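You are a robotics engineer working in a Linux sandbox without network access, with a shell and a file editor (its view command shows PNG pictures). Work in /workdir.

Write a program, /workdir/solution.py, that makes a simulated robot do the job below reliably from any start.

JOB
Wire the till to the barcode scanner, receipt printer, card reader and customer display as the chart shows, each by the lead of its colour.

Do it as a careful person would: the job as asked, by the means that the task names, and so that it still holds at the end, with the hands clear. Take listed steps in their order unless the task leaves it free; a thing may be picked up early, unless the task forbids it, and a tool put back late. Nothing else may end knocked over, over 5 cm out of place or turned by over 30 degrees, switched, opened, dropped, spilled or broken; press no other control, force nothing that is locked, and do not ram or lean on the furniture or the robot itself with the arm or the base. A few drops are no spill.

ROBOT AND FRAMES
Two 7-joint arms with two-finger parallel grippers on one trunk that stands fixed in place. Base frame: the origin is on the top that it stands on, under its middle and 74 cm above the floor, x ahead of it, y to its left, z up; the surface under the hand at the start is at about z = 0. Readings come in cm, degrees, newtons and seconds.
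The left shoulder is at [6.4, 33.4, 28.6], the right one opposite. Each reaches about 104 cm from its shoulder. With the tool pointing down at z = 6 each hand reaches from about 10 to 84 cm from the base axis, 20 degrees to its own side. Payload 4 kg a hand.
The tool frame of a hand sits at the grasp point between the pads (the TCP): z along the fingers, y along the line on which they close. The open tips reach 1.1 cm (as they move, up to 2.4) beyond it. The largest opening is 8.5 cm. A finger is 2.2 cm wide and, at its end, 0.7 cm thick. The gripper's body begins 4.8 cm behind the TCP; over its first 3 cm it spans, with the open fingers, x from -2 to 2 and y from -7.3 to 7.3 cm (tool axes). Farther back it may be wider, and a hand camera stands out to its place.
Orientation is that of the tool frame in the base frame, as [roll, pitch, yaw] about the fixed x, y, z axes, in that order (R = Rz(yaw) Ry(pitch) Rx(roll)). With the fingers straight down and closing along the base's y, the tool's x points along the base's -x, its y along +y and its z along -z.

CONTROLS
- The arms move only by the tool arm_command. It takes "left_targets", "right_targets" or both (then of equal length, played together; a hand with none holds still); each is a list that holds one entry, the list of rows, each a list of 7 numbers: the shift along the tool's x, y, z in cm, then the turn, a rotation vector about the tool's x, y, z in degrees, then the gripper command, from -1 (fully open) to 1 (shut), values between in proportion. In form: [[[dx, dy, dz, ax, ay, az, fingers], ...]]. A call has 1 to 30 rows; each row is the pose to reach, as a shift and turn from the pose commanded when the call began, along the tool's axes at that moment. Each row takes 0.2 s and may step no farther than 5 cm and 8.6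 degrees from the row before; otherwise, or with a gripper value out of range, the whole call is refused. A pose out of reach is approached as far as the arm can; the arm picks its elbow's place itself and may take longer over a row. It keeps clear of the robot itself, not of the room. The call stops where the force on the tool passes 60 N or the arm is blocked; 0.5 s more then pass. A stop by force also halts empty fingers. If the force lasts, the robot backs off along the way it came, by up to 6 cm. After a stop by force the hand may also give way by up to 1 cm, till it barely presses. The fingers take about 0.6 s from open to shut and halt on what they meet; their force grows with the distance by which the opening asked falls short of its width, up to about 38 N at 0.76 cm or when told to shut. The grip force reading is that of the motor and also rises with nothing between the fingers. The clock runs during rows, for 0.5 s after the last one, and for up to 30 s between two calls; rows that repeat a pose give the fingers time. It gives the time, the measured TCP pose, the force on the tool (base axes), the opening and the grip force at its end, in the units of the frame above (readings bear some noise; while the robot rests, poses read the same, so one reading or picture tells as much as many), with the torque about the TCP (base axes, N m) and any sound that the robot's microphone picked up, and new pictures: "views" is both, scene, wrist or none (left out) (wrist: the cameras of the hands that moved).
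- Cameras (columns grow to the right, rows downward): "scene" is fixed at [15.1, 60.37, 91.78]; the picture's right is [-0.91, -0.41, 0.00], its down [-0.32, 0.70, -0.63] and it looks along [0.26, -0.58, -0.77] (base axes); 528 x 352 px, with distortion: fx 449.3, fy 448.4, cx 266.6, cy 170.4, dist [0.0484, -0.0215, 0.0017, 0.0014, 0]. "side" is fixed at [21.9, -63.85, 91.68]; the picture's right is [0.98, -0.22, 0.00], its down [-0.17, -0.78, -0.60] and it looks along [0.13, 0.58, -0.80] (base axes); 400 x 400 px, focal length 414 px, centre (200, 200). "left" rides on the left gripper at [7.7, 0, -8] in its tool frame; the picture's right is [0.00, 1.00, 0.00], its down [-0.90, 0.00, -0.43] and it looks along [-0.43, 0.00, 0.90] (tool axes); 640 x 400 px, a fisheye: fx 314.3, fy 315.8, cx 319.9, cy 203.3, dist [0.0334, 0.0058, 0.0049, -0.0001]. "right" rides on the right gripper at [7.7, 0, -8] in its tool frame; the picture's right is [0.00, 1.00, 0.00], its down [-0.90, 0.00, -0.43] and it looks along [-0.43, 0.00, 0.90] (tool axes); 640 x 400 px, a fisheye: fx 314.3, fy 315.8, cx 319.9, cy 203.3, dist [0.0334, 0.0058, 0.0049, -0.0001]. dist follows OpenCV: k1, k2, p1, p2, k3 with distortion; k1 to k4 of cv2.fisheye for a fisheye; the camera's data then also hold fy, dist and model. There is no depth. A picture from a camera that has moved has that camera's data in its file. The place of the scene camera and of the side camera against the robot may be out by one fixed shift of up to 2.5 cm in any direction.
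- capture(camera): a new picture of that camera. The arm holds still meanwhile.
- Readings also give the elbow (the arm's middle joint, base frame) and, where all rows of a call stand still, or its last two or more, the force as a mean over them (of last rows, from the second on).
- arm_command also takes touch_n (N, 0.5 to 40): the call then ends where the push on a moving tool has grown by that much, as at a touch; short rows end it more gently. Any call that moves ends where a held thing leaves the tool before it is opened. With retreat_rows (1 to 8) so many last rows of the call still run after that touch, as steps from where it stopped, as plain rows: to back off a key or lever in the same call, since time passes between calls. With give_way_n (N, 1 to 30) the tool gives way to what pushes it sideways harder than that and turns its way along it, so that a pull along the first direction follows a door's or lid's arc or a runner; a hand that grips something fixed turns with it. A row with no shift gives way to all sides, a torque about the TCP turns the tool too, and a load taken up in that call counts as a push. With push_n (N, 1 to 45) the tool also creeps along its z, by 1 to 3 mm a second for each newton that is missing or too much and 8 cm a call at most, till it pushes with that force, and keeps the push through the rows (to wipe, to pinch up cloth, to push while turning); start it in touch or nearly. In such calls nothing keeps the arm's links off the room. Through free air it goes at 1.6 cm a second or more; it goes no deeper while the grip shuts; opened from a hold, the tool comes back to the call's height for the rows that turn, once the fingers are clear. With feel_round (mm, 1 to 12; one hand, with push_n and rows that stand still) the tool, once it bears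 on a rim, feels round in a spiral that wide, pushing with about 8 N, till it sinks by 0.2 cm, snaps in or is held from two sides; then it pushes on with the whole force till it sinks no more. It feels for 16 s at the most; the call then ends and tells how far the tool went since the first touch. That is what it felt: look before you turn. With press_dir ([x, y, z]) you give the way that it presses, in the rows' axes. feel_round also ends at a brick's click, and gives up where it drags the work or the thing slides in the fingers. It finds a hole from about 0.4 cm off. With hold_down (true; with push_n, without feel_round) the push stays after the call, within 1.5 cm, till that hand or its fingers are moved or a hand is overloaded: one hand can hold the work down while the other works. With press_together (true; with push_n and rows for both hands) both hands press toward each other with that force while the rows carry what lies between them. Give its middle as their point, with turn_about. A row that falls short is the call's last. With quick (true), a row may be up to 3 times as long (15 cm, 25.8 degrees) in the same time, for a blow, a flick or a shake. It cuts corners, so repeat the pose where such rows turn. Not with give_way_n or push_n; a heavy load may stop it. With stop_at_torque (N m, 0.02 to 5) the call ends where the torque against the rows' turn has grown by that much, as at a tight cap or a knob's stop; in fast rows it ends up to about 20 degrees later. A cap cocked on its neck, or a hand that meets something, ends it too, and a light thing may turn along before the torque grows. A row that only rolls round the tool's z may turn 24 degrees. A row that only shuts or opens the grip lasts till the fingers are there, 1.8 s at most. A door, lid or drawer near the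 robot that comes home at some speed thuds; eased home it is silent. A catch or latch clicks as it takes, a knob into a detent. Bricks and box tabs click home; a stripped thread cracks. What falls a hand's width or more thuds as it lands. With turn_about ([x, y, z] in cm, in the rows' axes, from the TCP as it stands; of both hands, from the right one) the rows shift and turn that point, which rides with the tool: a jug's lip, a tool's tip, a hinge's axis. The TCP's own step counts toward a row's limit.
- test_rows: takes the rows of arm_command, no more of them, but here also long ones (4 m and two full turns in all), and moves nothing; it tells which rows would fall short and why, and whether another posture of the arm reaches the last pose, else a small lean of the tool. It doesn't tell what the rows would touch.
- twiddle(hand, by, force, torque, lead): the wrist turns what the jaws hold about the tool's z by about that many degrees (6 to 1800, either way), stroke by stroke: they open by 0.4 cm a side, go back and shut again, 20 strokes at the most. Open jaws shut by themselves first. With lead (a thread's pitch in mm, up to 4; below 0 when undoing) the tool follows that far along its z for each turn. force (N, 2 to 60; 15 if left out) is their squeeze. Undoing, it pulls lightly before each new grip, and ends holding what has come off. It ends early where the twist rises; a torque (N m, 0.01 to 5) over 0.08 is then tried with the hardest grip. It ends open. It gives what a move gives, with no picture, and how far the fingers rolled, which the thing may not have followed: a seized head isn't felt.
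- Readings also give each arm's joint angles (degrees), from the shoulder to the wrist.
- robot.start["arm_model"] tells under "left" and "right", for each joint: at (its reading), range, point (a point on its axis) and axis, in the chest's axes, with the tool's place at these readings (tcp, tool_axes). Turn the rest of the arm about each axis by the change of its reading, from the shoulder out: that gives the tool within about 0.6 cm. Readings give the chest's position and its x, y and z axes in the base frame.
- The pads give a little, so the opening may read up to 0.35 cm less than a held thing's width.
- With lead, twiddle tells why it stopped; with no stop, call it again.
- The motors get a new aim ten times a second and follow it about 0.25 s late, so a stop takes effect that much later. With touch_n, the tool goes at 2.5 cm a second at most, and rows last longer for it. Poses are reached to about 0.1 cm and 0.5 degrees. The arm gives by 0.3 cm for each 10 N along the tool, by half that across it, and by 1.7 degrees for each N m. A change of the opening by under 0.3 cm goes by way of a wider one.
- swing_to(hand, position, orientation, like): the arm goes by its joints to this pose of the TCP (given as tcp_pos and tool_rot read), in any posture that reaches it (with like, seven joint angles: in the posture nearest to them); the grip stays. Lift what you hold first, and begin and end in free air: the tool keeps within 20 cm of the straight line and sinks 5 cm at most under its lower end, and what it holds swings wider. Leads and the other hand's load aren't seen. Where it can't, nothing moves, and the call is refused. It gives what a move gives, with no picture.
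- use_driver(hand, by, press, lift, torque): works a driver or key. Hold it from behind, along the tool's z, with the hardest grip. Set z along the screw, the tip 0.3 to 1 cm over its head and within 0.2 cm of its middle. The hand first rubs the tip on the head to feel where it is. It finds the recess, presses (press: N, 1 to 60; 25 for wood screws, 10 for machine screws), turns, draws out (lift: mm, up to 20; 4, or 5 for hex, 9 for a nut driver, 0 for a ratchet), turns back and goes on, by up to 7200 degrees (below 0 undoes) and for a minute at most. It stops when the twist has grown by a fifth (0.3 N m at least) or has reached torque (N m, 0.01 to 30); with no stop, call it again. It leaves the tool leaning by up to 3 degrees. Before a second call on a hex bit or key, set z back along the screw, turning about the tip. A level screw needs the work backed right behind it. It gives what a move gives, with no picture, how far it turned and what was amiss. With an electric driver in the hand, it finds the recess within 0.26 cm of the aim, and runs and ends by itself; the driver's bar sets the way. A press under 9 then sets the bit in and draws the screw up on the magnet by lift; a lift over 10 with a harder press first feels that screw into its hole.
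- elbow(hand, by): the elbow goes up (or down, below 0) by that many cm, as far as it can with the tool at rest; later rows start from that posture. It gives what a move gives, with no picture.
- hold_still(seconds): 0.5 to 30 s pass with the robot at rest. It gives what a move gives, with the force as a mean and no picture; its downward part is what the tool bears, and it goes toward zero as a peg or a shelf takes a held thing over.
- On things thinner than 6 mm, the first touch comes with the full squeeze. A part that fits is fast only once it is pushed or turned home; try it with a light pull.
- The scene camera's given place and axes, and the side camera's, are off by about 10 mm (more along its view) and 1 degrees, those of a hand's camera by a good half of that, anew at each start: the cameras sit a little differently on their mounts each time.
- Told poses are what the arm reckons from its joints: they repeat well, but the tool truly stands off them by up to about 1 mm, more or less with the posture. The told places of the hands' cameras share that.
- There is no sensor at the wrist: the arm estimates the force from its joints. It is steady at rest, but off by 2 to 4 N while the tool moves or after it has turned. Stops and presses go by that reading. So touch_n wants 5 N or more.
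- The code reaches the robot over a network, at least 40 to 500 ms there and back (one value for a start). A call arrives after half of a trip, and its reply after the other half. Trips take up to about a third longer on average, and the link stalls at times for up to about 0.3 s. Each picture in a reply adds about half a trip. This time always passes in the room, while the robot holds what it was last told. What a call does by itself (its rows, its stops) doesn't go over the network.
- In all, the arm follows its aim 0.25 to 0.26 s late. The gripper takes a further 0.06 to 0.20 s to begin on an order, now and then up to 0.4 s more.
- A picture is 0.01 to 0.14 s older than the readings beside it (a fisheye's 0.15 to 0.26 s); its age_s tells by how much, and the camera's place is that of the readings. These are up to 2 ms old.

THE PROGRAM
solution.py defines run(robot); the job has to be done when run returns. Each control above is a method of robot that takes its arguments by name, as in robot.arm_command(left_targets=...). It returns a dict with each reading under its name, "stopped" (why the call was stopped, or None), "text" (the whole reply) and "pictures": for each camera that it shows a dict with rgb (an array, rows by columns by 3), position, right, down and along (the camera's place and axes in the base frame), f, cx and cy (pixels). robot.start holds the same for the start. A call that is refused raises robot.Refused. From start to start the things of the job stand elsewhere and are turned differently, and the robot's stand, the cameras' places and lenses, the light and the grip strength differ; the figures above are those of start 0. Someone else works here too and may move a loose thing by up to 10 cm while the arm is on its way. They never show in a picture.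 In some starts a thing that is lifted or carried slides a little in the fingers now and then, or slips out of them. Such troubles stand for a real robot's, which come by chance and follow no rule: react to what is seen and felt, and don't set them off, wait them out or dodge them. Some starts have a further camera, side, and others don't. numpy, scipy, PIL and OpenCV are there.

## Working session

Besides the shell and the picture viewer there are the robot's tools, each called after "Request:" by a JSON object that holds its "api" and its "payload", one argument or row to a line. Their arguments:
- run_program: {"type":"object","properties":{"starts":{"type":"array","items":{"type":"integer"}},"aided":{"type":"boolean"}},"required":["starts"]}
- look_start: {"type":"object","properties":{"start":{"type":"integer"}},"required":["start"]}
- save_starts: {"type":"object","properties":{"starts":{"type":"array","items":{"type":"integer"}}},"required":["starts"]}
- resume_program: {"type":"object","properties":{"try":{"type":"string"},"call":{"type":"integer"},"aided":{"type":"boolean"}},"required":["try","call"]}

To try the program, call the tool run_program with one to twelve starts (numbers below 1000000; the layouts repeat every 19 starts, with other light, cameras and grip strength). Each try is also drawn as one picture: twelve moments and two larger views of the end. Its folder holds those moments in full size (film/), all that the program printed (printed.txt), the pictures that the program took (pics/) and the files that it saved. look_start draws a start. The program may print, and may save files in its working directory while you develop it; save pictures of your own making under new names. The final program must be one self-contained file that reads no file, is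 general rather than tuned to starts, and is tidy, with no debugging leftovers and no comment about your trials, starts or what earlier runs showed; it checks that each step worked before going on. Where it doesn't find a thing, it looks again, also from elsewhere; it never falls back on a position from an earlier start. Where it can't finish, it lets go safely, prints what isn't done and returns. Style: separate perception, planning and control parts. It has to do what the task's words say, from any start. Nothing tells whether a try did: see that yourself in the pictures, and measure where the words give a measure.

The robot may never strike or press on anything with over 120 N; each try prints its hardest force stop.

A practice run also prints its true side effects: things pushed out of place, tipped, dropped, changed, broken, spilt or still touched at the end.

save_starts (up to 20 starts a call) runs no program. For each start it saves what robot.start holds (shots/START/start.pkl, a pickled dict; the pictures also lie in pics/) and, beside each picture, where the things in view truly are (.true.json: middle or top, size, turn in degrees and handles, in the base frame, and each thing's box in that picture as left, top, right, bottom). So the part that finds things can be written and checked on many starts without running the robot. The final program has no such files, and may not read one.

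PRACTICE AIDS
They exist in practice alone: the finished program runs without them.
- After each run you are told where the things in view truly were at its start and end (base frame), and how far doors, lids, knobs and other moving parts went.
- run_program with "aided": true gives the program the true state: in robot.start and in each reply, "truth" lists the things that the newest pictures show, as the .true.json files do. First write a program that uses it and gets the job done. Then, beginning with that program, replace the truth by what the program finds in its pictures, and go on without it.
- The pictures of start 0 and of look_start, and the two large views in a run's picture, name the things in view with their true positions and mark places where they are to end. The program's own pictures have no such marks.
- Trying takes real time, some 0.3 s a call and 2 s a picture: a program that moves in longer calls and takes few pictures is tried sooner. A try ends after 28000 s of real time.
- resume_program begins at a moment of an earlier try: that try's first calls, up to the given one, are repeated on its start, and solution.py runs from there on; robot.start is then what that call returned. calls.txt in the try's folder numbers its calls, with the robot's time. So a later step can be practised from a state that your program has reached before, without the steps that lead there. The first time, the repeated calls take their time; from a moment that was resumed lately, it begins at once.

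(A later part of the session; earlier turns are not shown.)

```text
truly, at the end (base frame, cm): red lead middle [28.5, 16.0, 1.2]; red plug middle [41.6, -2.9, 2.8], turned -90.0 degrees; red plug middle [41.6, 36.0, 2.8], turned -90.0 degrees; yellow lead middle [24.5, 16.7, 0.8]; yellow plug middle [41.6, 8.7, 2.8], turned -90.0 degrees; yellow plug middle [39.7, 23.2, 2.8], turned -94.0 degrees; blue lead middle [26.1, -8.7, 1.0]; blue plug middle [41.8, 2.9, 2.8], turned -90.0 degrees; blue plug middle [41.8, -21.0, 2.8], turned -90.0 degrees; green lead middle [26.3, -19.9, 1.0]; green plug middle [41.6, -8.7, 2.8], turned -90.0 degrees; green plug middle [41.6, -34.5, 2.8], turned -91.0 degrees; receipt printer middle [47.7, 22.6, 4.7], turned -94.0 degrees; barcode scanner middle [49.5, 36.0, 6.6], turned -90.0 degrees; till middle [49.6, 0.0, 9.7], turned -90.0 degrees; wiring chart middle [70.1, 32.6, 13.3], turned -92.0 degrees
07 1.07] 1.15
#132   line up [ 0.01  0.14 -0.    0.    0.    0.  ]
      #135 arm_command snap None
#135   push {'push_n': 20.0} [ 0.14 -0.04  0.02  0.1   1.2  -0.08] [-21.3, -0.6, 6.9] snap
#139   check ('green', 'device') [ 0.03 -0.08  0.04]
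#139 ('blue', 'till') [26.5 10.1  0.7] -90 0.96 ('right', 4.8)
#150   grip [-0.3  0.   0. ] 3.2 0.0 width 1.6
#154   sight True [42.85  2.85  2.74] -0.1 [42.88  2.85  2.75] -0.1
#157   slip [-0.07  4.47] 1.6
#157   line up [ 0.14  0.04 -0.    0.    0.    0.  ]
      #160 arm_command snap None
#160   push {'push_n': 20.0} [-0.03  0.01 -0.   -0.5   1.4   0.2 ] [-19.5, -4.4, 4.4] snap
#164   check ('blue', 'till') [ 0.04 -0.05  0.5 ]
#164 ('blue', 'device') [21.3 10.1  0.7] -73 0.96 ('right', 5.1)
#172   grip [-0.4  0.   0. ] 3.2 0.05 width 1.6
#177   sight True [ 42.83 -20.95   2.8 ] 0.3 [ 42.84 -21.03   2.8 ] 0.0
#180   slip [ 0.07 -0.01] 1.6
#180   line up [ 0.01  0.01 -0.    0.    0.    0.  ]
      #183 arm_command snap None
#183   push {'push_n': 20.0} [ 0.09  0.01  0.01 -0.2   1.   -0.03] [-20.0, 0.6, 6.4] snap
#187   check ('blue', 'device') [-0.03 -0.08  1.22]
#187 ('red', 'till') [24.2 -8.9  0.6] 119 0.94 ('left', 5.1)
#200   grip [-0.4  0.  -0. ] 3.3 0.0 width 1.68
#204   sight True [42.8  -2.93  2.77] -0.1 [42.84 -2.9   2.78] -0.1
#207   slip [0.02 0.28] 1.73
#207   line up [ 0.14  0.01 -0.    0.    0.    0.  ]
      #210 arm_command snap None
#210   push {'push_n': 20.0} [-0.13  0.01  0.03  0.41  1.3  -0.71] [-20.8, 4.2, 7.4] snap
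#214   check ('red', 'till') [-0.11  0.04  0.2 ]
#214 ('red', 'device') [ 20.4 -11.4   0.6] 120 0.92 ('left', 8.0)
#222   grip [-0.1  0.  -0. ] 2.45 0.48 width 1.73
#228   sight True [42.85 35.94  2.74] -0.2 [42.86 35.96  2.76] -0.1
#231   slip [-0.04  0.96] 1.73
#231   line up [ 0.1  0.  -0.   0.   0.   0. ]
      #234 arm_command snap None
#234   push {'push_n': 20.0} [-0.04  0.01  0.04 -0.2   1.4   0.09] [-20.1, 1.4, 5.1] snap
#238   check ('red', 'device') [-0.04  0.09 -0.14]
#242   check ('blue', 'device') [ 0.02  0.05 -0.12]
#242   check ('green', 'device') [-0.    0.03 -0.26]
#245   check ('yellow', 'till') [ 0.07 -0.16  0.77]
#245   check ('blue', 'till') [ 0.01  0.05 -0.52]
#245   check ('green', 'till') [ 0.02  0.02 -0.09]
#247   check ('red', 'till') [ 0.05 -0.15  0.18]
#251   check ('yellow', 'device') [ 0.   -0.   -0.47]
#251   check ('red', 'device') [0.04 0.09 0.28]
#251 All four leads are plugged in at both ends.
wall 1065 cpu 67 sim 555.2 rss 236 calls 252 pics 56

start 145: the program ran to its end; ended at 816 s after 403 calls; force stops 0; side effects: none; picture: runs/029_start145/film.png
truly, at the start (base frame, cm): red lead middle [26.0, -14.8, 0.3]; red plug middle [27.3, 1.9, 0.6], turned 4.0 degrees; red plug middle [22.5, 1.6, 0.6], turned 4.0 degrees; yellow lead middle [37.7, -15.8, 0.3]; yellow plug middle [40.5, 0.8, 0.6], turned -9.0 degrees; yellow plug middle [35.8, 0.8, 0.6], turned -1.0 degrees; blue lead middle [34.8, 25.4, 0.3]; blue plug middle [28.3, 9.7, 0.7], turned 149.0 degrees; blue plug middle [24.2, 12.2, 0.7], turned 149.0 degrees; green lead middle [31.4, 39.7, 0.3]; green plug middle [39.0, 24.6, 0.7], turned -158.0 degrees; green plug middle [34.1, 23.1, 0.6], turned -163.0 degrees; receipt printer middle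 [49.5, 32.5, 4.7], turned -90.0 degrees; card reader middle [47.3, -10.6, 4.0], turned -84.0 degrees; till middle [49.5, 10.0, 9.7], turned -90.0 degrees; barcode scanner middle [47.3, 45.0, 6.6], turned -90.0 degrees
truly, at the end (base frame, cm): red lead middle [28.1, 25.6, 1.0]; red plug middle [41.6, 7.1, 2.8], turned -90.0 degrees; red plug middle [41.2, 45.1, 2.8], turned -90.0 degrees; yellow lead middle [26.2, 25.2, 1.1]; yellow plug middle [41.7, 32.5, 2.8], turned -90.0 degrees; yellow plug middle [41.6, 18.7, 2.8], turned -90.0 degrees; blue lead middle [26.0, 1.1, 0.9]; blue plug middle [41.8, 12.9, 2.8], turned -90.0 degrees; blue plug middle [41.5, -11.0, 2.8], turned -86.0 degrees; green lead middle [27.8, -11.4, 1.0]; green plug middle [41.6, -24.6, 2.8], turned -90.0 degrees; green plug middle [41.7, 1.3, 2.8], turned -90.0 degrees; receipt printer middle [49.6, 32.5, 4.7], turned -90.0 degrees; barcode scanner middle [49.2, 45.0, 6.6], turned -90.0 degrees; till middle [49.6, 10.0, 9.7], turned -90.0 degrees; wiring chart middle [71.0, 46.1, 13.3], turned -88.0 degrees
', 'till') [-0.01  0.05  0.16]
#289   check ('yellow', 'till') [0.22 0.08 0.27]
#291   check ('red', 'till') [0.16 0.02 0.12]
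#297   check ('yellow', 'device') [ 0.01 -0.05  0.16]
#297   check ('red', 'device') [ 0.09 -0.   -0.03]
#297   press ('yellow', 'till') 0.22357989357994512 left
#304   pressed [-0.19 -0.02 -0.    0.1   0.9  -0.19] [-14.9, -0.2, 5.8]
#308   check ('yellow', 'till') [-0.26 -0.01  0.1 ]
#308   press ('red', 'till') 0.16356961930820546 left
#315   pressed [-0.15 -0.01  0.03  0.4   0.8  -0.49] [-15.3, -0.9, 5.4]
#319   check ('red', 'till') [-0.16  0.03 -0.  ]
#325   check ('blue', 'device') [-0.01  0.07 -1.12]
#325   check ('green', 'device') [0.13 0.12 0.22]
#327   check ('blue', 'till') [-0.01  0.05  0.3 ]
#327   check ('green', 'till') [-0.03  0.05 -0.04]
#327   check ('yellow', 'till') [0.27 0.13 0.  ]
#329   check ('red', 'till') [0.16 0.   0.1 ]
#336   check ('yellow', 'device') [ 0.03 -0.01  0.18]
#336   check ('red', 'device') [ 0.09  0.03 -0.31]
#336   press ('yellow', 'till') 0.26778368779135064 left
#343   pressed [-0.26  0.01  0.02  0.3   0.8  -0.19] [-14.6, 0.2, 4.6]
#347   check ('yellow', 'till') [-0.25  0.02  0.18]
#347   press ('red', 'till') 0.16098926972630068 left
#354   pressed [-0.15 -0.01  0.02  0.4   0.6  -0.19] [-15.3, 2.8, 6.9]
#358   check ('red', 'till') [-0.17 -0.01  0.08]
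#363   check ('blue', 'device') [ 0.01  0.05 -0.98]
#363   check ('green', 'device') [0.16 0.12 0.24]
#365   check ('blue', 'till') [ 0.01  0.06 -0.48]
#365   check ('green', 'till') [-0.01  0.04  0.07]
#365   check ('yellow', 'till') [ 0.26  0.09 -0.21]
#367   check ('red', 'till') [0.17 0.05 0.04]
#374   check ('yellow', 'device') [ 0.01 -0.01  0.45]
#374   check ('red', 'device') [0.07 0.02 0.05]
#374   press ('green', 'device') 0.16125980983890287 right
#382   pressed [-0.14  0.11 -0.02  0.2   0.9   0.5 ] [-14.6, 2.1, 6.7]
#386   check ('green', 'device') [ 0.03 -0.07  0.44]
#388   check ('blue', 'device') [-0.02  0.06 -1.12]
#388   check ('green', 'device') [-0.03  0.03 -0.08]
#393   check ('blue', 'till') [0.   0.07 0.29]
#393   check ('green', 'till') [-0.01  0.06  0.19]
#393   check ('yellow', 'till') [0.25 0.11 0.02]
#395   check ('red', 'till') [0.2  0.06 0.2 ]
#403   check ('yellow', 'device') [ 0.02 -0.04  0.37]
#403   check ('red', 'device') [ 0.1   0.01 -0.09]
#403 Not done: the red lead isn't seen to be home in the till; the yellow lead isn't seen to be home in the till
wall 1463 cpu 105 sim 816.3 rss 233 calls 404 pics 78

start 147: the program ran to its end; ended at 736 s after 341 calls; force stops 0; side effects: none; picture: runs/029_start147/film.png
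truly, at the start (base frame, cm): red lead middle [18.0, -1.5, 0.3]; red plug middle [24.2, 14.1, 0.6], turned -14.0 degrees; red plug middle [19.6, 15.2, 0.6], turned -14.0 degrees; yellow lead middle [22.7, 11.2, 0.6]; yellow plug middle [36.5, 20.3, 0.6], turned -48.0 degrees; yellow plug middle [33.3, 23.9, 0.6], turned -48.0 degrees; blue lead middle [62.6, 44.8, 0.4]; blue plug middle [49.4, 34.2, 0.7], turned 122.0 degrees; blue plug middle [46.8, 38.3, 0.7], turned 121.0 degrees; green lead middle [56.5, 34.5, 0.3]; green plug middle [44.0, 23.0, 0.6], turned 126.0 degrees; green plug middle [41.6, 27.2, 0.6], turned 125.0 degrees; card reader middle [32.1, -5.2, 4.0], turned -150.0 degrees; till middle [49.1, 7.4, 9.7], turned -135.0 degrees; customer display middle [24.7, -17.0, 7.3], turned -135.0 degrees; receipt printer middle [62.8, 23.5, 4.7], turned -137.0 degrees
truly, at the end (base frame, cm): red lead middle [44.5, 33.2, 1.2]; red plug middle [41.5, 10.9, 2.8], turned -135.0 degrees; red plug middle [67.4, 36.8, 2.8], turned -135.0 degrees; yellow lead middle [40.8, 34.2, 0.9]; yellow plug middle [49.7, 19.2, 2.8], turned -134.0 degrees; yellow plug middle [57.4, 29.2, 2.8], turned -137.0 degrees; blue lead middle [27.3, 19.4, 1.1]; blue plug middle [45.8, 14.9, 2.8], turned -135.0 degrees; blue plug middle [29.4, -0.4, 2.9], turned -150.0 degrees; green lead middle [19.0, 9.9, 0.9]; green plug middle [37.4, 6.8, 2.8], turned -135.0 degrees; green plug middle [19.2, -11.4, 2.8], turned -135.0 degrees; receipt printer middle [62.8, 23.4, 4.7], turned -137.0 degrees; barcode scanner middle [73.0, 31.2, 6.6], turned -135.0 degrees; till middle [49.2, 7.4, 9.7], turned -135.0 degrees; till roll middle [29.0, -43.1, 3.3], turned -110.0 degrees
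evice') [ 0.02 -0.02 -0.58]
#252 ('blue', 'till') [48.6 35.5  0.7] -155 0.93 ('left', 6.1)
#257   shift 0.14 [48.2 35.5  2.5] [47.7 31.5  2.5] left 0.89
      #261 arm_command None stopped in row 8 (left hand): the force on the tool changed by as much as was asked; the commanded pose now lies on the row's line, as far along as the tool got
#261   SETBACK the left fingers came down on something
#262 ('blue', 'till') [48.7 35.8  0.7] -155 0.89 ('left', 4.1)
#266   shift 0.14 [47.  35.   2.5] [46.6 31.   2.5] left 0.97
      #270 arm_command None stopped in row 8 (left hand): the force on the tool changed by as much as was asked; the commanded pose now lies on the row's line, as far along as the tool got
#270   SETBACK the left fingers came down on something
#271 ('blue', 'device') [47.  38.5  0.7] -149 0.93 ('left', 5.3)
#273   shift 0.14 [45.5 37.6  2.8] [41.7 30.6  2.8] left 0.91
#278   grip [ 1.8  0.  -0. ] 2.7 0.26 width 1.6
#285 ('blue', 'device') [43.2 31.5  0.7] -149 0.72 ('left', 6.0)
#294   grip [-0.4  0.  -0. ] 3.2 0.0 width 1.6
#298   sight True [28.84  0.58  2.73] -59.6 [28.81  0.57  2.75] -59.5
#301   slip [ 0.1  -5.97] 1.6
#301   line up [ 0.06 -0.12 -0.    0.    0.   -0.  ]
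#304   push {'push_n': 20.0} [ 0.95  0.09  0.14 -0.    0.3   0.32] [-1.5, 4.5, 3.9] 
#305   push {'push_n': 20.0} [ 1.82  0.12  0.12 -0.    1.2   0.12] [-10.5, 16.0, 6.9] 
      #306 arm_command snap None
#306   push {'push_n': 20.0} [ 2.19  0.07  0.02 -0.    1.1   0.12] [-10.5, 16.2, 4.5] snap
#310   check ('blue', 'device') [-0.12 -0.01 -0.21]
#310 ('blue', 'till') [43.8 26.3  0.7] -51 0.95 ('left', 3.0)
#318   grip [-1.3  0.   0. ] 2.35 0.29 width 1.6
#322   sight True [46.61 14.12  2.79] -45.1 [46.59 14.09  2.79] -45.1
#325   slip [-0.11  0.67] 1.6
#325   line up [-0.04 -0.06 -0.    0.    0.   -0.  ]
      #328 arm_command snap None
#328   push {'push_n': 20.0} [-0.06  0.03 -0.    0.    1.5  -0.07] [-15.9, 12.8, 5.9] snap
#332   check ('blue', 'till') [-0.12  0.01 -0.02]
#335   check ('green', 'device') [ 0.08 -0.1  -0.04]
#335   check ('blue', 'device') [ 0.14  0.07 -0.11]
#337   check ('yellow', 'till') [0.07 0.03 1.19]
#337   check ('blue', 'till') [0.07 0.02 0.18]
#337   check ('green', 'till') [-0.04 -0.12  0.26]
#339   check ('red', 'till') [ 0.05 -0.1   0.77]
#341   check ('yellow', 'device') [-0.   -0.06  0.1 ]
#341   check ('red', 'device') [ 0.12 -0.   -0.14]
#341 All four leads are plugged in at both ends.
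wall 1347 cpu 93 sim 736.1 rss 254 calls 342 pics 67

start 148: the program ran to its end; ended at 738 s after 340 calls; force stops 0; side effects: none; picture: runs/029_start148/film.png
truly, at the start (base frame, cm): red lead middle [17.9, -10.7, 0.3]; red plug middle [27.2, 3.3, 0.6], turned -26.0 degrees; red plug middle [22.9, 5.3, 0.6], turned -26.0 degrees; yellow lead middle [37.6, -6.3, 0.3]; yellow plug middle [38.2, 10.9, 0.6], turned 23.0 degrees; yellow plug middle [33.8, 9.0, 0.6], turned 23.0 degrees; blue lead middle [17.1, 35.3, 0.3]; blue plug middle [24.6, 20.0, 0.7], turned -162.0 degrees; blue plug middle [20.0, 18.5, 0.7], turned -162.0 degrees; green lead middle [29.7, 36.0, 0.3]; green plug middle [35.1, 20.1, 0.6], turned -169.0 degrees; green plug middle [30.4, 19.2, 0.6], turned -169.0 degrees; card reader middle [49.5, -11.0, 4.0], turned -90.0 degrees; till middle [49.5, 10.0, 9.7], turned -90.0 degrees; receipt printer middle [47.4, 32.1, 4.7], turned -87.0 degrees; customer display middle [46.8, -23.8, 7.3], turned -95.0 degrees
truly, at the end (base frame, cm): red lead middle [28.6, 26.9, 1.1]; red plug middle [41.6, 7.1, 2.8], turned -90.0 degrees; red plug middle [41.6, 46.0, 2.8], turned -90.0 degrees; yellow lead middle [26.7, 20.3, 1.0]; yellow plug middle [39.6, 31.8, 2.8], turned -87.0 degrees; yellow plug middle [41.6, 18.7, 2.8], turned -90.0 degrees; blue lead middle [33.9, 7.6, 1.8]; blue plug middle [41.8, -11.0, 2.9], turned -91.0 degrees; blue plug middle [41.8, 12.9, 2.8], turned -90.0 degrees; green lead middle [25.5, -9.8, 0.9]; green plug middle [41.7, 1.3, 2.8], turned -90.0 degrees; green plug middle [40.5, -23.2, 2.8], turned -95.0 degrees; receipt printer middle [47.6, 32.2, 4.7], turned -87.0 degrees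; barcode scanner middle [49.6, 46.0, 6.6], turned -90.0 degrees; till middle [49.6, 10.0, 9.7], turned -90.0 degrees; wiring chart middle [70.0, 37.3, 13.3], turned -87.0 degrees
] left 0.92
#202   grip [1.8 0.  0. ] 3.3 0.55 width 1.68
#209 ('red', 'device') [25.   1.2  0.6] 50 0.72 ('left', 6.8)
#218   grip [-0.4 -0.   0. ] 2.45 0.22 width 1.72
#225   sight True [42.83 46.    2.8 ] 0.4 [42.86 46.02  2.81] 0.2
#228   slip [-0.06  1.28] 1.68
#228   line up [-0.02 -0.02 -0.    0.    0.   -0.  ]
      #231 arm_command snap None
#231   push {'push_n': 20.0} [-0.03  0.04 -0.01  0.1   1.6   0.07] [-20.0, 0.3, 7.4] snap
#235   check ('red', 'device') [-0.1   0.01 -1.24]
#235 ('blue', 'till') [23.5 21.1  0.7] -76 0.94 ('right', 4.6)
#243   aside 0.64 True
#243   shift 0.64 [22.5 24.7  2.4] [33.  28.2  2.4] right 0.95
#247   grip [-3.9 -0.   3. ] 1.6 0.26 width 0.26
#254 ('blue', 'till') [34.  24.4  0.7] -75 0.72 ('right', 1.6)
#263   grip [-0.4  0.  -0. ] 3.2 0.0 width 1.58
#267   sight True [42.86 12.97  2.81] 0.2 [42.87 12.95  2.81] 0.2
#270   slip [ 0.21 -8.23] 1.58
#270   SETBACK the blue plug has slipped in the fingers
#272   put away [34.7 12.9  0.7]
#279 ('blue', 'device') [34.7 12.9  0.7] 0 0.72 ('right', 1.1)
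#281   stale [(array([34.7, 12.9,  0.7]), -40, 0.96)]
#281 ('blue', 'device') [34.7 12.9  0.7] -40 0.96 ('right', 1.8)
#289   grip [-0.4  0.  -0. ] 3.2 0.0 width 1.58
#293   sight True [ 42.83 -10.84   2.8 ] 0.1 [ 42.84 -10.91   2.81] 0.0
#296   slip [ 0.22 -5.29] 1.58
#296   line up [ 0.02 -0.1  -0.    0.    0.    0.  ]
      #299 arm_command snap None
#299   push {'push_n': 20.0} [-0.02 -0.01 -0.11 -0.    0.8   0.1 ] [-15.1, 1.2, 1.0] snap
#303   check ('blue', 'device') [-0.11  0.01 -0.14]
#303 ('blue', 'till') [19.8 21.3  0.7] -138 0.76 ('right', 5.3)
#312   grip [-0.1 -0.  -0. ] 3.2 0.1 width 1.58
#316   sight True [42.87 12.95  2.81] 0.2 [42.88 12.94  2.81] 0.2
#319   slip [-0.06 -0.66] 1.58
#319   line up [ 0.02 -0.07 -0.    0.    0.   -0.  ]
      #322 arm_command snap None
#322   push {'push_n': 20.0} [-0.08  0.05  0.05 -0.5   1.3   0.24] [-19.3, -5.9, 5.3] snap
#326   check ('blue', 'till') [-0.11  0.05  0.17]
#329   check ('green', 'device') [-0.05 -0.06  0.07]
#329   check ('blue', 'device') [ 0.07  0.04 -2.03]
#331   check ('yellow', 'till') [ 0.06 -0.08  0.12]
#331   check ('blue', 'till') [ 0.06 -0.04 -0.47]
#331   check ('green', 'till') [-0.01 -0.02 -0.11]
#333   check ('red', 'till') [-0.   -0.05  0.39]
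#340   check ('red', 'device') [-0.   -0.   -0.14]
#340   check ('yellow', 'device') [ 0.01  0.   -0.31]
#340 All four leads are plugged in at both ends.
wall 1464 cpu 94 sim 737.8 rss 235 calls 341 pics 71

start 149: the program ran to its end; ended at 735 s after 335 calls; force stops 0; side effects: none; picture: runs/029_start149/film.png
truly, at the start (base frame, cm): red lead middle [11.4, -8.4, 0.3]; red plug middle [22.9, 3.9, 0.6], turned -35.0 degrees; red plug middle [19.0, 6.6, 0.6], turned -35.0 degrees; yellow lead middle [26.5, -5.6, 0.3]; yellow plug middle [32.0, 10.3, 0.6], turned -11.0 degrees; yellow plug middle [27.3, 11.2, 0.6], turned -11.0 degrees; blue lead middle [30.5, 33.6, 0.3]; blue plug middle [24.0, 17.9, 0.7], turned 149.0 degrees; blue plug middle [19.8, 20.4, 0.7], turned 150.0 degrees; green lead middle [35.6, 39.9, 0.4]; green plug middle [35.9, 23.0, 0.6], turned 167.0 degrees; green plug middle [31.1, 24.1, 0.6], turned 167.0 degrees; barcode scanner middle [47.3, 43.4, 6.6], turned -89.0 degrees; card reader middle [46.1, -9.7, 4.0], turned -89.0 degrees; receipt printer middle [46.1, 30.8, 4.7], turned -88.0 degrees; wiring chart middle [70.2, 36.0, 13.3], turned -93.0 degrees
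truly, at the end (base frame, cm): red lead middle [30.1, 25.0, 1.1]; red plug middle [41.3, 43.3, 2.8], turned -89.0 degrees; red plug middle [41.6, 7.1, 2.8], turned -90.0 degrees; yellow lead middle [25.9, 17.7, 0.7]; yellow plug middle [41.6, 18.7, 2.8], turned -90.0 degrees; yellow plug middle [38.1, 30.5, 2.8], turned -88.0 degrees; blue lead middle [33.8, 5.3, 1.2]; blue plug middle [41.8, -9.7, 2.8], turned -89.0 degrees; blue plug middle [41.8, 12.9, 2.8], turned -90.0 degrees; green lead middle [34.5, -3.2, 2.5]; green plug middle [41.2, -23.7, 2.8], turned -87.0 degrees; green plug middle [41.6, 1.2, 2.8], turned -89.0 degrees; receipt printer middle [46.1, 30.8, 4.7], turned -88.0 degrees; barcode scanner middle [49.2, 43.5, 6.6], turned -89.0 degrees; till middle [49.6, 10.0, 9.7], turned -90.0 degrees; wiring chart middle [70.2, 36.0, 13.3], turned -93.0 degrees
 0.6] 125 0.72 ('left', 7.7)
#216   shift 0.08 [25.5 -9.2  2.4] [ 23.4 -12.6   2.4] left 0.95
#220   grip [-3.4 -0.   0. ] 2.4 0.0 width 0.24
#227 ('red', 'device') [21.8 -9.6  0.6] 118 0.72 ('left', 7.6)
#230   stale [(array([ 29.9, -12.8,   0.6]), 41, 0.93)]
#230 ('red', 'device') [ 29.9 -12.8   0.6] 41 0.93 ('left', 6.6)
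#238   grip [-0.3  0.   0. ] 3.3 0.14 width 1.67
#245   sight True [40.77 43.32  2.79] 1.1 [40.77 43.33  2.79] 1.0
#248   slip [-0.01  0.95] 1.67
#248   line up [-0.08 -0.02 -0.    0.    0.   -0.  ]
      #251 arm_command snap None
#251   push {'push_n': 20.0} [ 1.83 -0.04  0.02 -0.1   0.5   0.14] [-2.7, -0.2, 3.6] snap
#255   check ('red', 'device') [-0.17  0.05  0.36]
#255 ('blue', 'till') [24.5  0.7  0.7] 59 0.62 ('right', 4.2)
#261   stale [(array([19.9, -4. ,  0.7]), -139, 0.73), (array([22.9, -2.2,  0.7]), -132, 0.59)]
#261 ('blue', 'till') [19.9 -4.   0.7] -139 0.73 ('right', 6.1)
#263   shift 0.1 [18.5 -5.1  2.5] [ 19.9 -11.    2.5] right 0.8
#268   grip [ 1.8 -0.   0. ] 3.2 0.0 width 1.61
#275 ('blue', 'till') [21.2 -9.7  0.7] -136 0.72 ('right', 4.5)
#284   grip [-0.3  0.   0. ] 3.2 0.05 width 1.61
#288   sight True [42.96 12.82  2.79] -0.0 [42.97 12.79  2.79] -0.0
#291   slip [0.1 1.3] 1.61
#291   line up [ 0.02 -0.02 -0.    0.    0.   -0.  ]
      #294 arm_command snap None
#294   push {'push_n': 20.0} [ 0.12  0.02 -0.04 -0.4   0.8   0.13] [-19.3, -5.8, 4.7] snap
#298   check ('blue', 'till') [ 0.04 -0.06  0.7 ]
#298 ('blue', 'device') [27.9 -6.   0.7] -120 0.95 ('right', 4.9)
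#307   grip [-0.3  0.  -0. ] 3.2 0.0 width 1.61
#311   sight True [39.48 -9.8   2.77] 1.6 [39.47 -9.86  2.78] 1.7
#314   slip [0.13 1.42] 1.61
#314   line up [ 0.06 -0.08 -0.    0.    0.   -0.  ]
#317   push {'push_n': 20.0} [ 1.66  0.08 -0.05  0.   -0.1   0.43] [-5.4, 0.2, 0.7] 
      #318 arm_command snap None
#318   push {'push_n': 20.0} [ 3.51  0.06 -0.05 -0.1   0.6   0.53] [-17.6, -0.9, 4.2] snap
#322   check ('blue', 'device') [ 0.08 -0.   -0.37]
#324   check ('blue', 'device') [ 0.04  0.03 -0.5 ]
#324   check ('green', 'device') [ 0.04  0.04 -3.01]
#327   check ('green', 'till') [-0.01 -0.01  0.65]
#327   check ('yellow', 'till') [-0.01 -0.12  0.56]
#327   check ('blue', 'till') [ 0.05  0.07 -0.24]
#329   check ('red', 'till') [ 0.01  0.02 -0.4 ]
#335   check ('yellow', 'device') [0.05 0.   0.03]
#335   check ('red', 'device') [0.1  0.04 0.7 ]
#335 All four leads are plugged in at both ends.
wall 1496 cpu 106 sim 735.1 rss 234 calls 336 pics 68

start 150: the program ran to its end; ended at 697 s after 300 calls; force stops 0; side effects: none; picture: runs/029_start150/film.png
truly, at the start (base frame, cm): red lead middle [11.9, -5.3, 0.3]; red plug middle [24.1, 6.3, 0.6], turned -38.0 degrees; red plug middle [20.3, 9.3, 0.6], turned -38.0 degrees; yellow lead middle [36.1, -7.1, 0.3]; yellow plug middle [38.5, 9.8, 0.6], turned 7.0 degrees; yellow plug middle [33.7, 9.2, 0.6], turned 7.0 degrees; blue lead middle [20.4, 45.4, 0.3]; blue plug middle [28.6, 30.6, 0.7], turned -159.0 degrees; blue plug middle [24.1, 28.9, 0.7], turned -159.0 degrees; green lead middle [34.3, 39.6, 0.3]; green plug middle [35.0, 22.8, 0.6], turned 174.0 degrees; green plug middle [30.2, 23.2, 0.6], turned 174.0 degrees; card reader middle [47.0, -10.0, 4.0], turned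 -81.0 degrees; till middle [49.5, 10.0, 9.7], turned -90.0 degrees; customer display middle [49.5, -24.5, 7.3], turned -90.0 degrees; receipt printer middle [47.2, 32.8, 4.7], turned -88.0 degrees
truly, at the end (base frame, cm): red lead middle [28.1, 25.7, 1.2]; red plug middle [41.6, 7.1, 2.8], turned -90.0 degrees; red plug middle [41.3, 46.0, 2.8], turned -83.0 degrees; yellow lead middle [29.0, 17.8, 1.3]; yellow plug middle [39.2, 32.6, 2.8], turned -88.0 degrees; yellow plug middle [41.6, 18.7, 2.8], turned -90.0 degrees; blue lead middle [27.8, 6.2, 1.1]; blue plug middle [41.9, 12.9, 2.8], turned -90.0 degrees; blue plug middle [41.3, -10.8, 2.8], turned -81.0 degrees; green lead middle [32.6, -3.7, 1.2]; green plug middle [41.7, -24.5, 2.8], turned -91.0 degrees; green plug middle [41.7, 1.3, 2.8], turned -90.0 degrees; receipt printer middle [47.2, 32.8, 4.7], turned -88.0 degrees; barcode scanner middle [49.2, 46.9, 6.6], turned -83.0 degrees; till middle [49.6, 10.0, 9.7], turned -90.0 degrees; wiring chart middle [70.2, 41.4, 13.3], turned -88.0 degrees
 #179 arm_command snap None
#179   push {'push_n': 20.0} [ 0.07 -0.02 -0.   -0.2   1.2   0.24] [-20.0, 0.8, 8.9] snap
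#183   check ('green', 'device') [-0.07  0.02 -0.15]
#183 ('red', 'till') [23.9  6.4  0.6] 54 0.92 ('right', 2.4)
#192   grip [-0.7  0.   0. ] 3.3 0.1 width 1.68
#196   sight True [42.89  7.05  2.82] 0.1 [42.92  7.06  2.81] 0.1
#199   slip [-0.13  0.45] 1.68
#199   line up [ 0.12  0.02 -0.    0.    0.   -0.  ]
      #202 arm_command snap None
#202   push {'push_n': 20.0} [-0.23  0.02  0.07 -0.61  1.4   0.43] [-20.9, -2.5, 7.5] snap
#206   check ('red', 'till') [-0.2  -0.01  0.5 ]
#206 ('red', 'device') [20.2  9.4  0.6] 50 0.93 ('left', 11.9)
#220   grip [-0.4  0.  -0. ] 3.3 0.0 width 1.72
#226   sight True [40.1  45.81  2.79] 7.0 [40.1 45.8  2.8] 7.0
#229   slip [0.07 0.66] 1.68
#229   line up [-0.01 -0.03 -0.    0.    0.   -0.  ]
#232   push {'push_n': 20.0} [ 2.09 -0.01  0.    0.1   0.8   0.07] [-11.4, -0.4, 1.6] 
      #233 arm_command snap None
#233   push {'push_n': 20.0} [ 2.58  0.1   0.02  0.2   1.2  -0.13] [-19.9, -1.9, 6.3] snap
#237   check ('red', 'device') [ 0.03  0.03 -0.89]
#237 ('blue', 'till') [29.8 19.7  0.7] -91 0.95 ('right', 4.0)
#250   grip [-0.1  0.  -0. ] 2.35 0.07 width 1.6
#254   sight True [42.93 12.85  2.77] 0.1 [42.96 12.85  2.78] 0.1
#257   slip [0.07 0.05] 1.6
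#257   line up [ 0.07  0.04 -0.    0.    0.    0.  ]
      #260 arm_command snap None
#260   push {'push_n': 20.0} [-0.09  0.01  0.06 -0.4   1.1   0.03] [-19.0, -3.9, 7.3] snap
#264   check ('blue', 'till') [-0.19  0.07 -0.09]
#264 ('blue', 'device') [22.5 27.7  0.7] -65 0.95 ('right', 3.8)
#272   grip [-0.1  0.   0. ] 3.2 0.07 width 1.6
#277   sight True [ 40.43 -10.97   2.8 ] 8.8 [ 40.47 -11.02   2.8 ] 8.6
#280   slip [0.05 0.17] 1.6
#280   line up [-0.   -0.02 -0.    0.    0.   -0.  ]
      #283 arm_command snap None
#283   push {'push_n': 20.0} [ 1.94  0.08 -0.05 -0.    0.4   0.36] [-8.2, -1.2, 3.8] snap
#287   check ('blue', 'device') [-0.12 -0.    0.81]
#289   check ('blue', 'device') [0.01 0.12 0.47]
#289   check ('green', 'device') [ 0.04  0.01 -0.08]
#291   check ('green', 'till') [ 0.01 -0.02  0.09]
#291   check ('blue', 'till') [ 0.08  0.03 -0.42]
#291   check ('yellow', 'till') [0.01 0.02 0.5 ]
#293   check ('red', 'till') [-0.01  0.04 -0.03]
#300   check ('yellow', 'device') [ 0.04 -0.03  0.77]
#300   check ('red', 'device') [0.05 0.01 0.09]
#300 All four leads are plugged in at both ends.
wall 1252 cpu 90 sim 696.4 rss 238 calls 301 pics 63

start 151: the program ran to its end; ended at 757 s after 335 calls; force stops 0; side effects: none; picture: runs/029_start151/film.png
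truly, at the start (base frame, cm): red lead middle [28.9, -8.1, 0.3]; red plug middle [28.1, 8.7, 0.6], turned 11.0 degrees; red plug middle [23.4, 7.8, 0.6], turned 11.0 degrees; yellow lead middle [39.5, -8.6, 3.1]; yellow plug middle [37.1, 6.6, 0.6], turned 14.0 degrees; yellow plug middle [32.5, 5.5, 0.6], turned 14.0 degrees; blue lead middle [22.6, 34.2, 0.3]; blue plug middle [24.5, 17.3, 0.7], turned 178.0 degrees; blue plug middle [19.7, 17.5, 0.7], turned 178.0 degrees; green lead middle [36.1, 33.9, 0.3]; green plug middle [35.2, 16.7, 0.6], turned 153.0 degrees; green plug middle [30.9, 18.9, 0.6], turned 153.0 degrees; card reader middle [45.9, -10.8, 4.0], turned -84.0 degrees; till middle [49.5, 10.0, 9.7], turned -90.0 degrees; receipt printer middle [49.5, 32.5, 4.7], turned -90.0 degrees; barcode scanner middle [49.5, 46.0, 6.6], turned -90.0 degrees
truly, at the end (base frame, cm): red lead middle [31.3, 22.0, 1.2]; red plug middle [41.6, 7.1, 2.8], turned -90.0 degrees; red plug middle [41.6, 46.0, 2.8], turned -90.0 degrees; yellow lead middle [35.7, 14.7, 2.1]; yellow plug middle [41.6, 32.5, 2.8], turned -90.0 degrees; yellow plug middle [41.6, 18.7, 2.8], turned -89.0 degrees; blue lead middle [31.1, 0.7, 1.7]; blue plug middle [39.1, -11.5, 2.8], turned -84.0 degrees; blue plug middle [41.8, 12.9, 2.8], turned -90.0 degrees; green lead middle [26.6, -10.0, 1.1]; green plug middle [41.6, 1.3, 2.8], turned -91.0 degrees; green plug middle [41.6, -25.1, 2.8], turned -95.0 degrees; receipt printer middle [49.6, 32.5, 4.7], turned -90.0 degrees; barcode scanner middle [49.6, 46.0, 6.6], turned -90.0 degrees; till middle [49.6, 10.0, 9.7], turned -90.0 degrees; wiring chart middle [69.8, 45.9, 13.3], turned -86.0 degrees
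  -0. ] 3.3 0.0 width 1.72
#226   sight True [42.83 45.95  2.81] 0.2 [42.86 45.95  2.81] 0.2
#229   slip [0.04 1.1 ] 1.72
#229   line up [ 0.1   0.03 -0.    0.    0.    0.  ]
      #232 arm_command snap None
#232   push {'push_n': 20.0} [ 0.05  0.05 -0.01  0.    0.7  -0.36] [-19.7, -1.0, 5.3] snap
#236   check ('red', 'device') [ 0.06 -0.04 -0.3 ]
#236 ('blue', 'till') [19.5 17.6  0.7] -91 0.95 ('right', 4.6)
#247   grip [-0.4  0.  -0. ] 3.2 0.07 width 1.6
#251   sight True [42.85 12.95  2.79] -0.0 [42.86 12.91  2.8 ] -0.0
#254   slip [0.07 0.47] 1.6
#254   line up [ 0.   -0.08 -0.    0.    0.    0.  ]
      #257 arm_command snap None
#257   push {'push_n': 20.0} [ 0.    0.04 -0.   -0.5   1.1   0.33] [-19.8, -5.2, 4.9] snap
#261   check ('blue', 'till') [-0.09 -0.03  0.13]
#261 ('blue', 'device') [25.5 17.7  0.7] -94 0.85 ('right', 4.4)
#269   grip [-1.3  0.  -0. ] 2.35 0.5 width 1.6
#273   sight True [ 39.26 -11.52   2.8 ] 6.5 [ 39.26 -11.55   2.8 ] 6.4
#276   slip [0.06 0.89] 1.6
#276   line up [-0.03  0.01 -0.    0.    0.   -0.  ]
      #279 arm_command snap None
#279   push {'push_n': 20.0} [ 0.98  0.04 -0.06 -0.1   0.9  -0.1 ] [-7.8, 0.2, 1.2] snap
#283   check ('blue', 'device') [-0.06 -0.03  0.68]
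#285   check ('blue', 'device') [ 0.03 -0.03 -0.31]
#285   check ('green', 'device') [ 0.01  0.02 -0.1 ]
#288   check ('blue', 'till') [ 0.2  -0.13  3.91]
#288   check ('green', 'till') [ 0.05  0.03 -0.37]
#288   check ('yellow', 'till') [0.14 0.02 1.25]
#290   check ('red', 'till') [0.04 0.11 0.89]
#296   check ('yellow', 'device') [ 0.06 -0.12  4.88]
#296   check ('red', 'device') [ 0.02 -0.05 -0.28]
#296   press ('blue', 'till') 0.20343671298405752 left
#303   pressed [-0.01 -0.01  0.   -0.1   0.6  -0.27] [-13.7, 1.5, 4.9]
#307   check ('blue', 'till') [-0.08 -0.1   0.72]
#307   press ('yellow', 'device') 0.062494752549028476 left
#314   pressed [ 0.1   0.03  0.01  0.2   1.   -0.16] [-15.7, 0.3, 5.0]
#318   check ('yellow', 'device') [ 0.06 -0.03  1.1 ]
#321   check ('blue', 'device') [ 0.03 -0.01  0.06]
#321   check ('green', 'device') [ 0.01  0.02 -0.2 ]
#327   check ('blue', 'till') [ 0.1   0.11 -0.31]
#327   check ('green', 'till') [ 0.02  0.03 -0.31]
#327   check ('yellow', 'till') [0.12 0.01 1.11]
#329   check ('red', 'till') [0.03 0.09 0.87]
#335   check ('yellow', 'device') [-0.02  0.    0.41]
#335   check ('red', 'device') [ 0.02 -0.07 -0.18]
#335 All four leads are plugged in at both ends.
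wall 1433 cpu 112 sim 757.0 rss 229 calls 336 pics 70
```

```bash
cd /workdir; pkill -f "sleep 60" ; pkill -f "free -m"; awk 'NR%6==1' /tmp/mem.log | head -14; grep -v "check (\|sight True\|line up\|arm_command snap" runs/029_start139/printed.txt | cut -c1-170 | sed -n 10,150p
```

```text
20:33:48 367 0.09
20:39:48 2288 1.31
20:45:48 2356 1.11
20:51:48 2270 1.47
20:57:48 1459 0.62
21:03:49 533 0.10
21:09:49 511 0.26
21:15:49 517 0.14
21:21:49 516 0.08
21:27:49 519 0.18
21:33:49 519 0.20
21:39:49 374 0.04
21:45:49 336 0.00
#36 ('yellow', 'device') [58.66 30.92  2.79] -49.0 0.04
#36 ('blue', 'till') [45.6  16.17  2.79] -43.6 0.05
#36 ('blue', 'device') [29.13  0.05  2.81] -51.6 0.08
#36 ('green', 'till') [37.65  7.84  2.81] -43.6 0.05
#36 ('green', 'device') [ 18.25 -10.81   2.8 ] -47.3 0.08
#36 ('green', 'till') [40.3 22.3  0.6] -137 0.93 ('right', 4.6)
#51   grip [-0.4  0.  -0. ] 2.8 0.0 width 1.16
#58   slip [0.06 0.77] 1.2
#61   push {'push_n': 20.0} [ 0.09 -0.09  0.01 -0.1   1.    0.48] [-14.3, 12.7, -0.1] snap
#65 ('green', 'device') [35.7 25.   0.6] -111 0.92 ('right', 5.2)
#73   grip [-0.4  0.  -0. ] 2.8 0.05 width 1.2
#81   slip [ 0.17 -2.8 ] 1.2
#84   push {'push_n': 20.0} [ 1.67 -0.06 -0.04 -0.2   0.8   0.17] [-7.7, 4.6, -3.0] 
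#85   push {'push_n': 20.0} [ 2.25 -0.29 -0.05 -0.5   1.1   0.37] [-19.8, 9.3, -3.0] snap
#89 ('yellow', 'till') [25.9  9.8  0.6] 57 0.9 ('right', 7.1)
#97   grip [-0.4  0.   0. ] 3.3 0.0 width 1.72
#105   slip [-0.09 -2.06] 1.72
#108   push {'push_n': 20.0} [0.29 0.19 0.02 0.5  1.   0.37] [-7.9, 13.0, -0.6] snap
#112 ('yellow', 'device') [35.1  5.5  0.6] 46 0.69 ('left', 10.2)
#125   aside 1.2000000000000002 True
#125   shift 0.06 [24.9  0.9  2.4] [21.  -0.1  2.4] right 0.9
#135   grip [-10.2   4.3 -71.2] 2.4 0.0 width 0.32
#141 ('yellow', 'device') [25.9 10.   0. ] 40 0.72 ('left', 10.7)
#150   stale [(array([29.8,  2.1,  0.6]), 8, 0.77)]
#150 ('yellow', 'device') [29.8  2.1  0.6] 8 0.77 ('left', 5.1)
#152   shift 0.2 [23.7  2.   2.4] [21.7  7.7  2.4] left 0.89
#156   grip [ -5.8   0.6 -18. ] 2.4 0.0 width 0.28
      #159 arm_command None stopped in row 6 (left hand): the force on the tool changed by as much as was asked; the commanded pose now lies on the row's line, as far alo
#162 ('yellow', 'device') [24.8  2.7  0.6] -52 0.72 ('left', 4.3)
#171   grip [-0.3  0.  -0. ] 3.3 0.0 width 1.68
#179   slip [-0.1  -2.05] 1.68
#182   push {'push_n': 20.0} [-0.26  0.01  0.08 -0.3   0.9   0.32] [-16.6, 13.7, 7.6] snap
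#186 ('red', 'till') [26.6 18.1  0.6] 56 0.9 ('right', 4.3)
#201   grip [-0.7  0.   0. ] 3.3 0.0 width 1.68
#208   slip [-0.12 -2.48] 1.72
#211   push {'push_n': 20.0} [-0.36 -0.03  0.08 -0.31  1.5   0.48] [-12.7, 13.9, -0.1] snap
#215 ('red', 'device') [21.6 19.6  0.6] 42 0.92 None
#217   shift 0.02 [20.5 18.6  2.5] [21.6 12.7  2.5] right 0.92
#222   grip [-1.3 -0.   0. ] 3.3 0.1 width 1.72
#229 ('red', 'device') [22.6 13.6  0.6] 41 0.72 ('left', 15.2)
#243   grip [-0.4  0.   0. ] 3.3 0.0 width 1.68
#251   slip [-0.04 -0.07] 1.68
#254   push {'push_n': 20.0} [-0.04  0.06  0.07 -0.5   1.2  -0.15] [-21.0, 8.5, 6.8] snap
#258 ('blue', 'till') [31.2 32.6  0.7] -148 0.92 ('right', 7.4)
#269   shift 0.14 [29.9 31.3  2.8] [31.7 34.9  2.8] right 0.96
#275   grip [ 1.8 -0.  -0. ] 2.7 0.26 width 1.64
#282 ('blue', 'till') [32.4 36.5  0.7] -112 0.72 ('left', 8.5)
      #288 swing_to None stopped (right hand): the force on the tool passed its limit at 73 N (the readings are from after the stop); the commanded pose is now the measur
#288   SETBACK the right arm was stopped: stopped (right hand): the force on the tool passed its limit at 73 N (the readings are from after the stop); the commanded pose 
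#288 ('blue', 'device') [32.4 36.5  0.7] -112 0.72 ('left', 9.8)
#297   grip [-0.4  0.   0. ] 3.2 0.0 width 1.6
#305   slip [-0.09 -3.01] 1.6
#308   push {'push_n': 20.0} [ 1.3   0.02  0.05 -0.3   0.3  -0.19] [-4.5, 2.4, 2.3] snap
#312 ('blue', 'till') [34.6 30.8  0.7] -159 0.93 ('right', 6.0)
#323   shift 0.45 [36.4 31.2  2.8] [38.  27.5  2.8] left 0.95
#336   grip [-1.8  0.  -0. ] 2.7 0.89 width 1.6
#343 ('blue', 'till') [36.3 26.8  0.7] -158 0.72 ('right', 4.3)
#358   aside 0.886 True
#358   shift 0.67 [37.7 28.1  2.8] [42.8 24.9  2.8] right 0.92
#363   grip [-2.  -0.2  1.2] 2.35 1.27 width 1.6
#370 ('blue', 'till') [41.2 24.1  0.7] -152 0.72 ('right', 1.9)
#373   stale [(array([41.5, 22.9,  0.7]), -126, 0.96)]
#373 ('blue', 'till') [41.5 22.9  0.7] -126 0.96 ('right', 1.6)
#381   grip [-0.4  0.   0. ] 3.2 0.0 width 1.64
#388   slip [ 0.24 -7.62] 1.6
#388   SETBACK the blue plug has slipped in the fingers
#390   put away [39.  19.3  0.7]
#397 ('blue', 'till') [39.  19.3  0.7] -44 0.72 ('right', 0.6)
#399   stale [(array([39.3, 19.1,  0.7]), -69, 0.95)]
#399 ('blue', 'till') [39.3 19.1  0.7] -69 0.95 ('right', 1.1)
#407   grip [-1.  0. -0.] 3.2 0.12 width 1.6
#414   slip [ 0.36 -8.35] 1.6
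#414   SETBACK the blue plug has slipped in the fingers
#416   put away [39.1 19.4  0.7]
#423 ('blue', 'till') [39.1 19.4  0.7] -43 0.72 ('right', 0.6)
#431   grip [-0.3  0.   0. ] 3.2 0.05 width 1.6
#438   slip [ 0.26 -6.23] 1.6
#438   SETBACK the blue plug has slipped in the fingers
#440   put away [40.  21.2  0.7]
#447 ('blue', 'till') [40.  21.2  0.7] -44 0.72 ('right', 0.5)
#455   grip [-1.3  0.  -0. ] 3.2 0.07 width 1.6
#462   slip [ 0.25 -6.35] 1.6
#462   SETBACK the blue plug has slipped in the fingers
#464   put away [40.1 21.2  0.7]
#471 ('blue', 'till') [40.1 21.2  0.7] -44 0.72 ('right', 0.5)
#479   grip [-1.  0.  0.] 3.2 0.12 width 1.6
#486   slip [ 0.27 -7.73] 1.6
#486   SETBACK the blue plug has slipped in the fingers
#488   put away [39.5 20.8  0.7]
#495 ('blue', 'till') [39.5 20.8  0.7] -79 0.72 ('right', 0.9)
#503   grip [-0.3 -0.   0. ] 3.2 0.12 width 1.6
#510   slip [ 0.34 -7.37] 1.6
#510   SETBACK the blue plug has slipped in the fingers
#512   put away [39.9 21.1  0.7]
#519 ('blue', 'till') [39.9 21.1  0.7] -43 0.72 ('right', 0.5)
#527   grip [-0.4  0.   0. ] 3.2 0.1 width 1.6
#534   slip [ 0.29 -6.34] 1.6
#534   SETBACK the blue plug has slipped in the fingers
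#536   put away [39.9 21.2  0.7]
#543 ('blue', 'till') [39.9 21.2  0.7] -44 0.72 ('right', 0.5)
#551   grip [-0.4  0.   0. ] 3.2 0.1 width 1.6
#558   slip [ 0.31 -7.83] 1.6
#558   SETBACK the blue plug has slipped in the fingers
#560   put away [40.  21.2  0.7]
#567 ('blue', 'till') [40.  21.2  0.7] -44 0.72 ('right', 0.5)
#575   grip [-0.4 -0.  -0. ] 3.2 0.12 width 1.6
#582   slip [ 0.3  -7.68] 1.6
#582   SETBACK the blue plug has slipped in the fingers
#584   put away [40.  21.2  0.7]
#591 ('blue', 'till') [40.  21.2  0.7] -43 0.72 ('right', 0.5)
#599   grip [-0.3  0.   0. ] 3.2 0.12 width 1.6
#606   slip [ 0.27 -6.71] 1.6
#606   SETBACK the blue plug has slipped in the fingers
#608   put away [39.9 21.   0.7]
#615 ('blue', 'till') [39.9 21.   0.7] -79 0.72 ('right', 0.9)
#623   grip [-0.4 -0.  -0. ] 3.2 0.02 width 1.6
#630   slip [ 0.36 -8.56] 1.6
#630   SETBACK the blue plug has slipped in the fingers
#632   put away [40.  21.1  0.7]
#639 ('blue', 'till') [40.  21.1  0.7] -44 0.72 ('right', 0.5)
#647   grip [-1. -0. -0.] 3.2 0.12 width 1.6
#654   slip [ 0.36 -8.42] 1.6
#654   SETBACK the blue plug has slipped in the fingers
#656   put away [40.1 21.1  0.7]
#663 ('blue', 'till') [40.1 21.1  0.7] -43 0.72 ('right', 0.6)
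#671   grip [-0.4 -0.   0. ] 3.2 0.12 width 1.6
#678   slip [ 0.26 -7.7 ] 1.6
#678   SETBACK the blue plug has slipped in the fingers
#680   put away [39.1 19.3  0.7]
#687 ('blue', 'till') [39.1 19.3  0.7] -44 0.72 ('right', 0.6)
#695   grip [-0.3  0.   0. ] 3.2 0.14 width 1.6
#702   slip [ 0.34 -7.01] 1.6
#702   SETBACK the blue plug has slipped in the fingers
#704   put away [40.1 21.1  0.7]
#711 ('blue', 'till') [40.1 21.1  0.7] -44 0.72 ('right', 0.5)
#719   grip [-0.7 -0.   0. ] 3.2 0.12 width 1.6
#726   slip [ 0.26 -7.63] 1.6
#726   SETBACK the blue plug has slipped in the fingers
#728   put away [40.  21.1  0.7]
#735 ('blue', 'till') [40.  21.1  0.7] -43 0.72 ('right', 0.5)
#743   grip [-0.3  0.   0. ] 3.2 0.12 width 1.6
```

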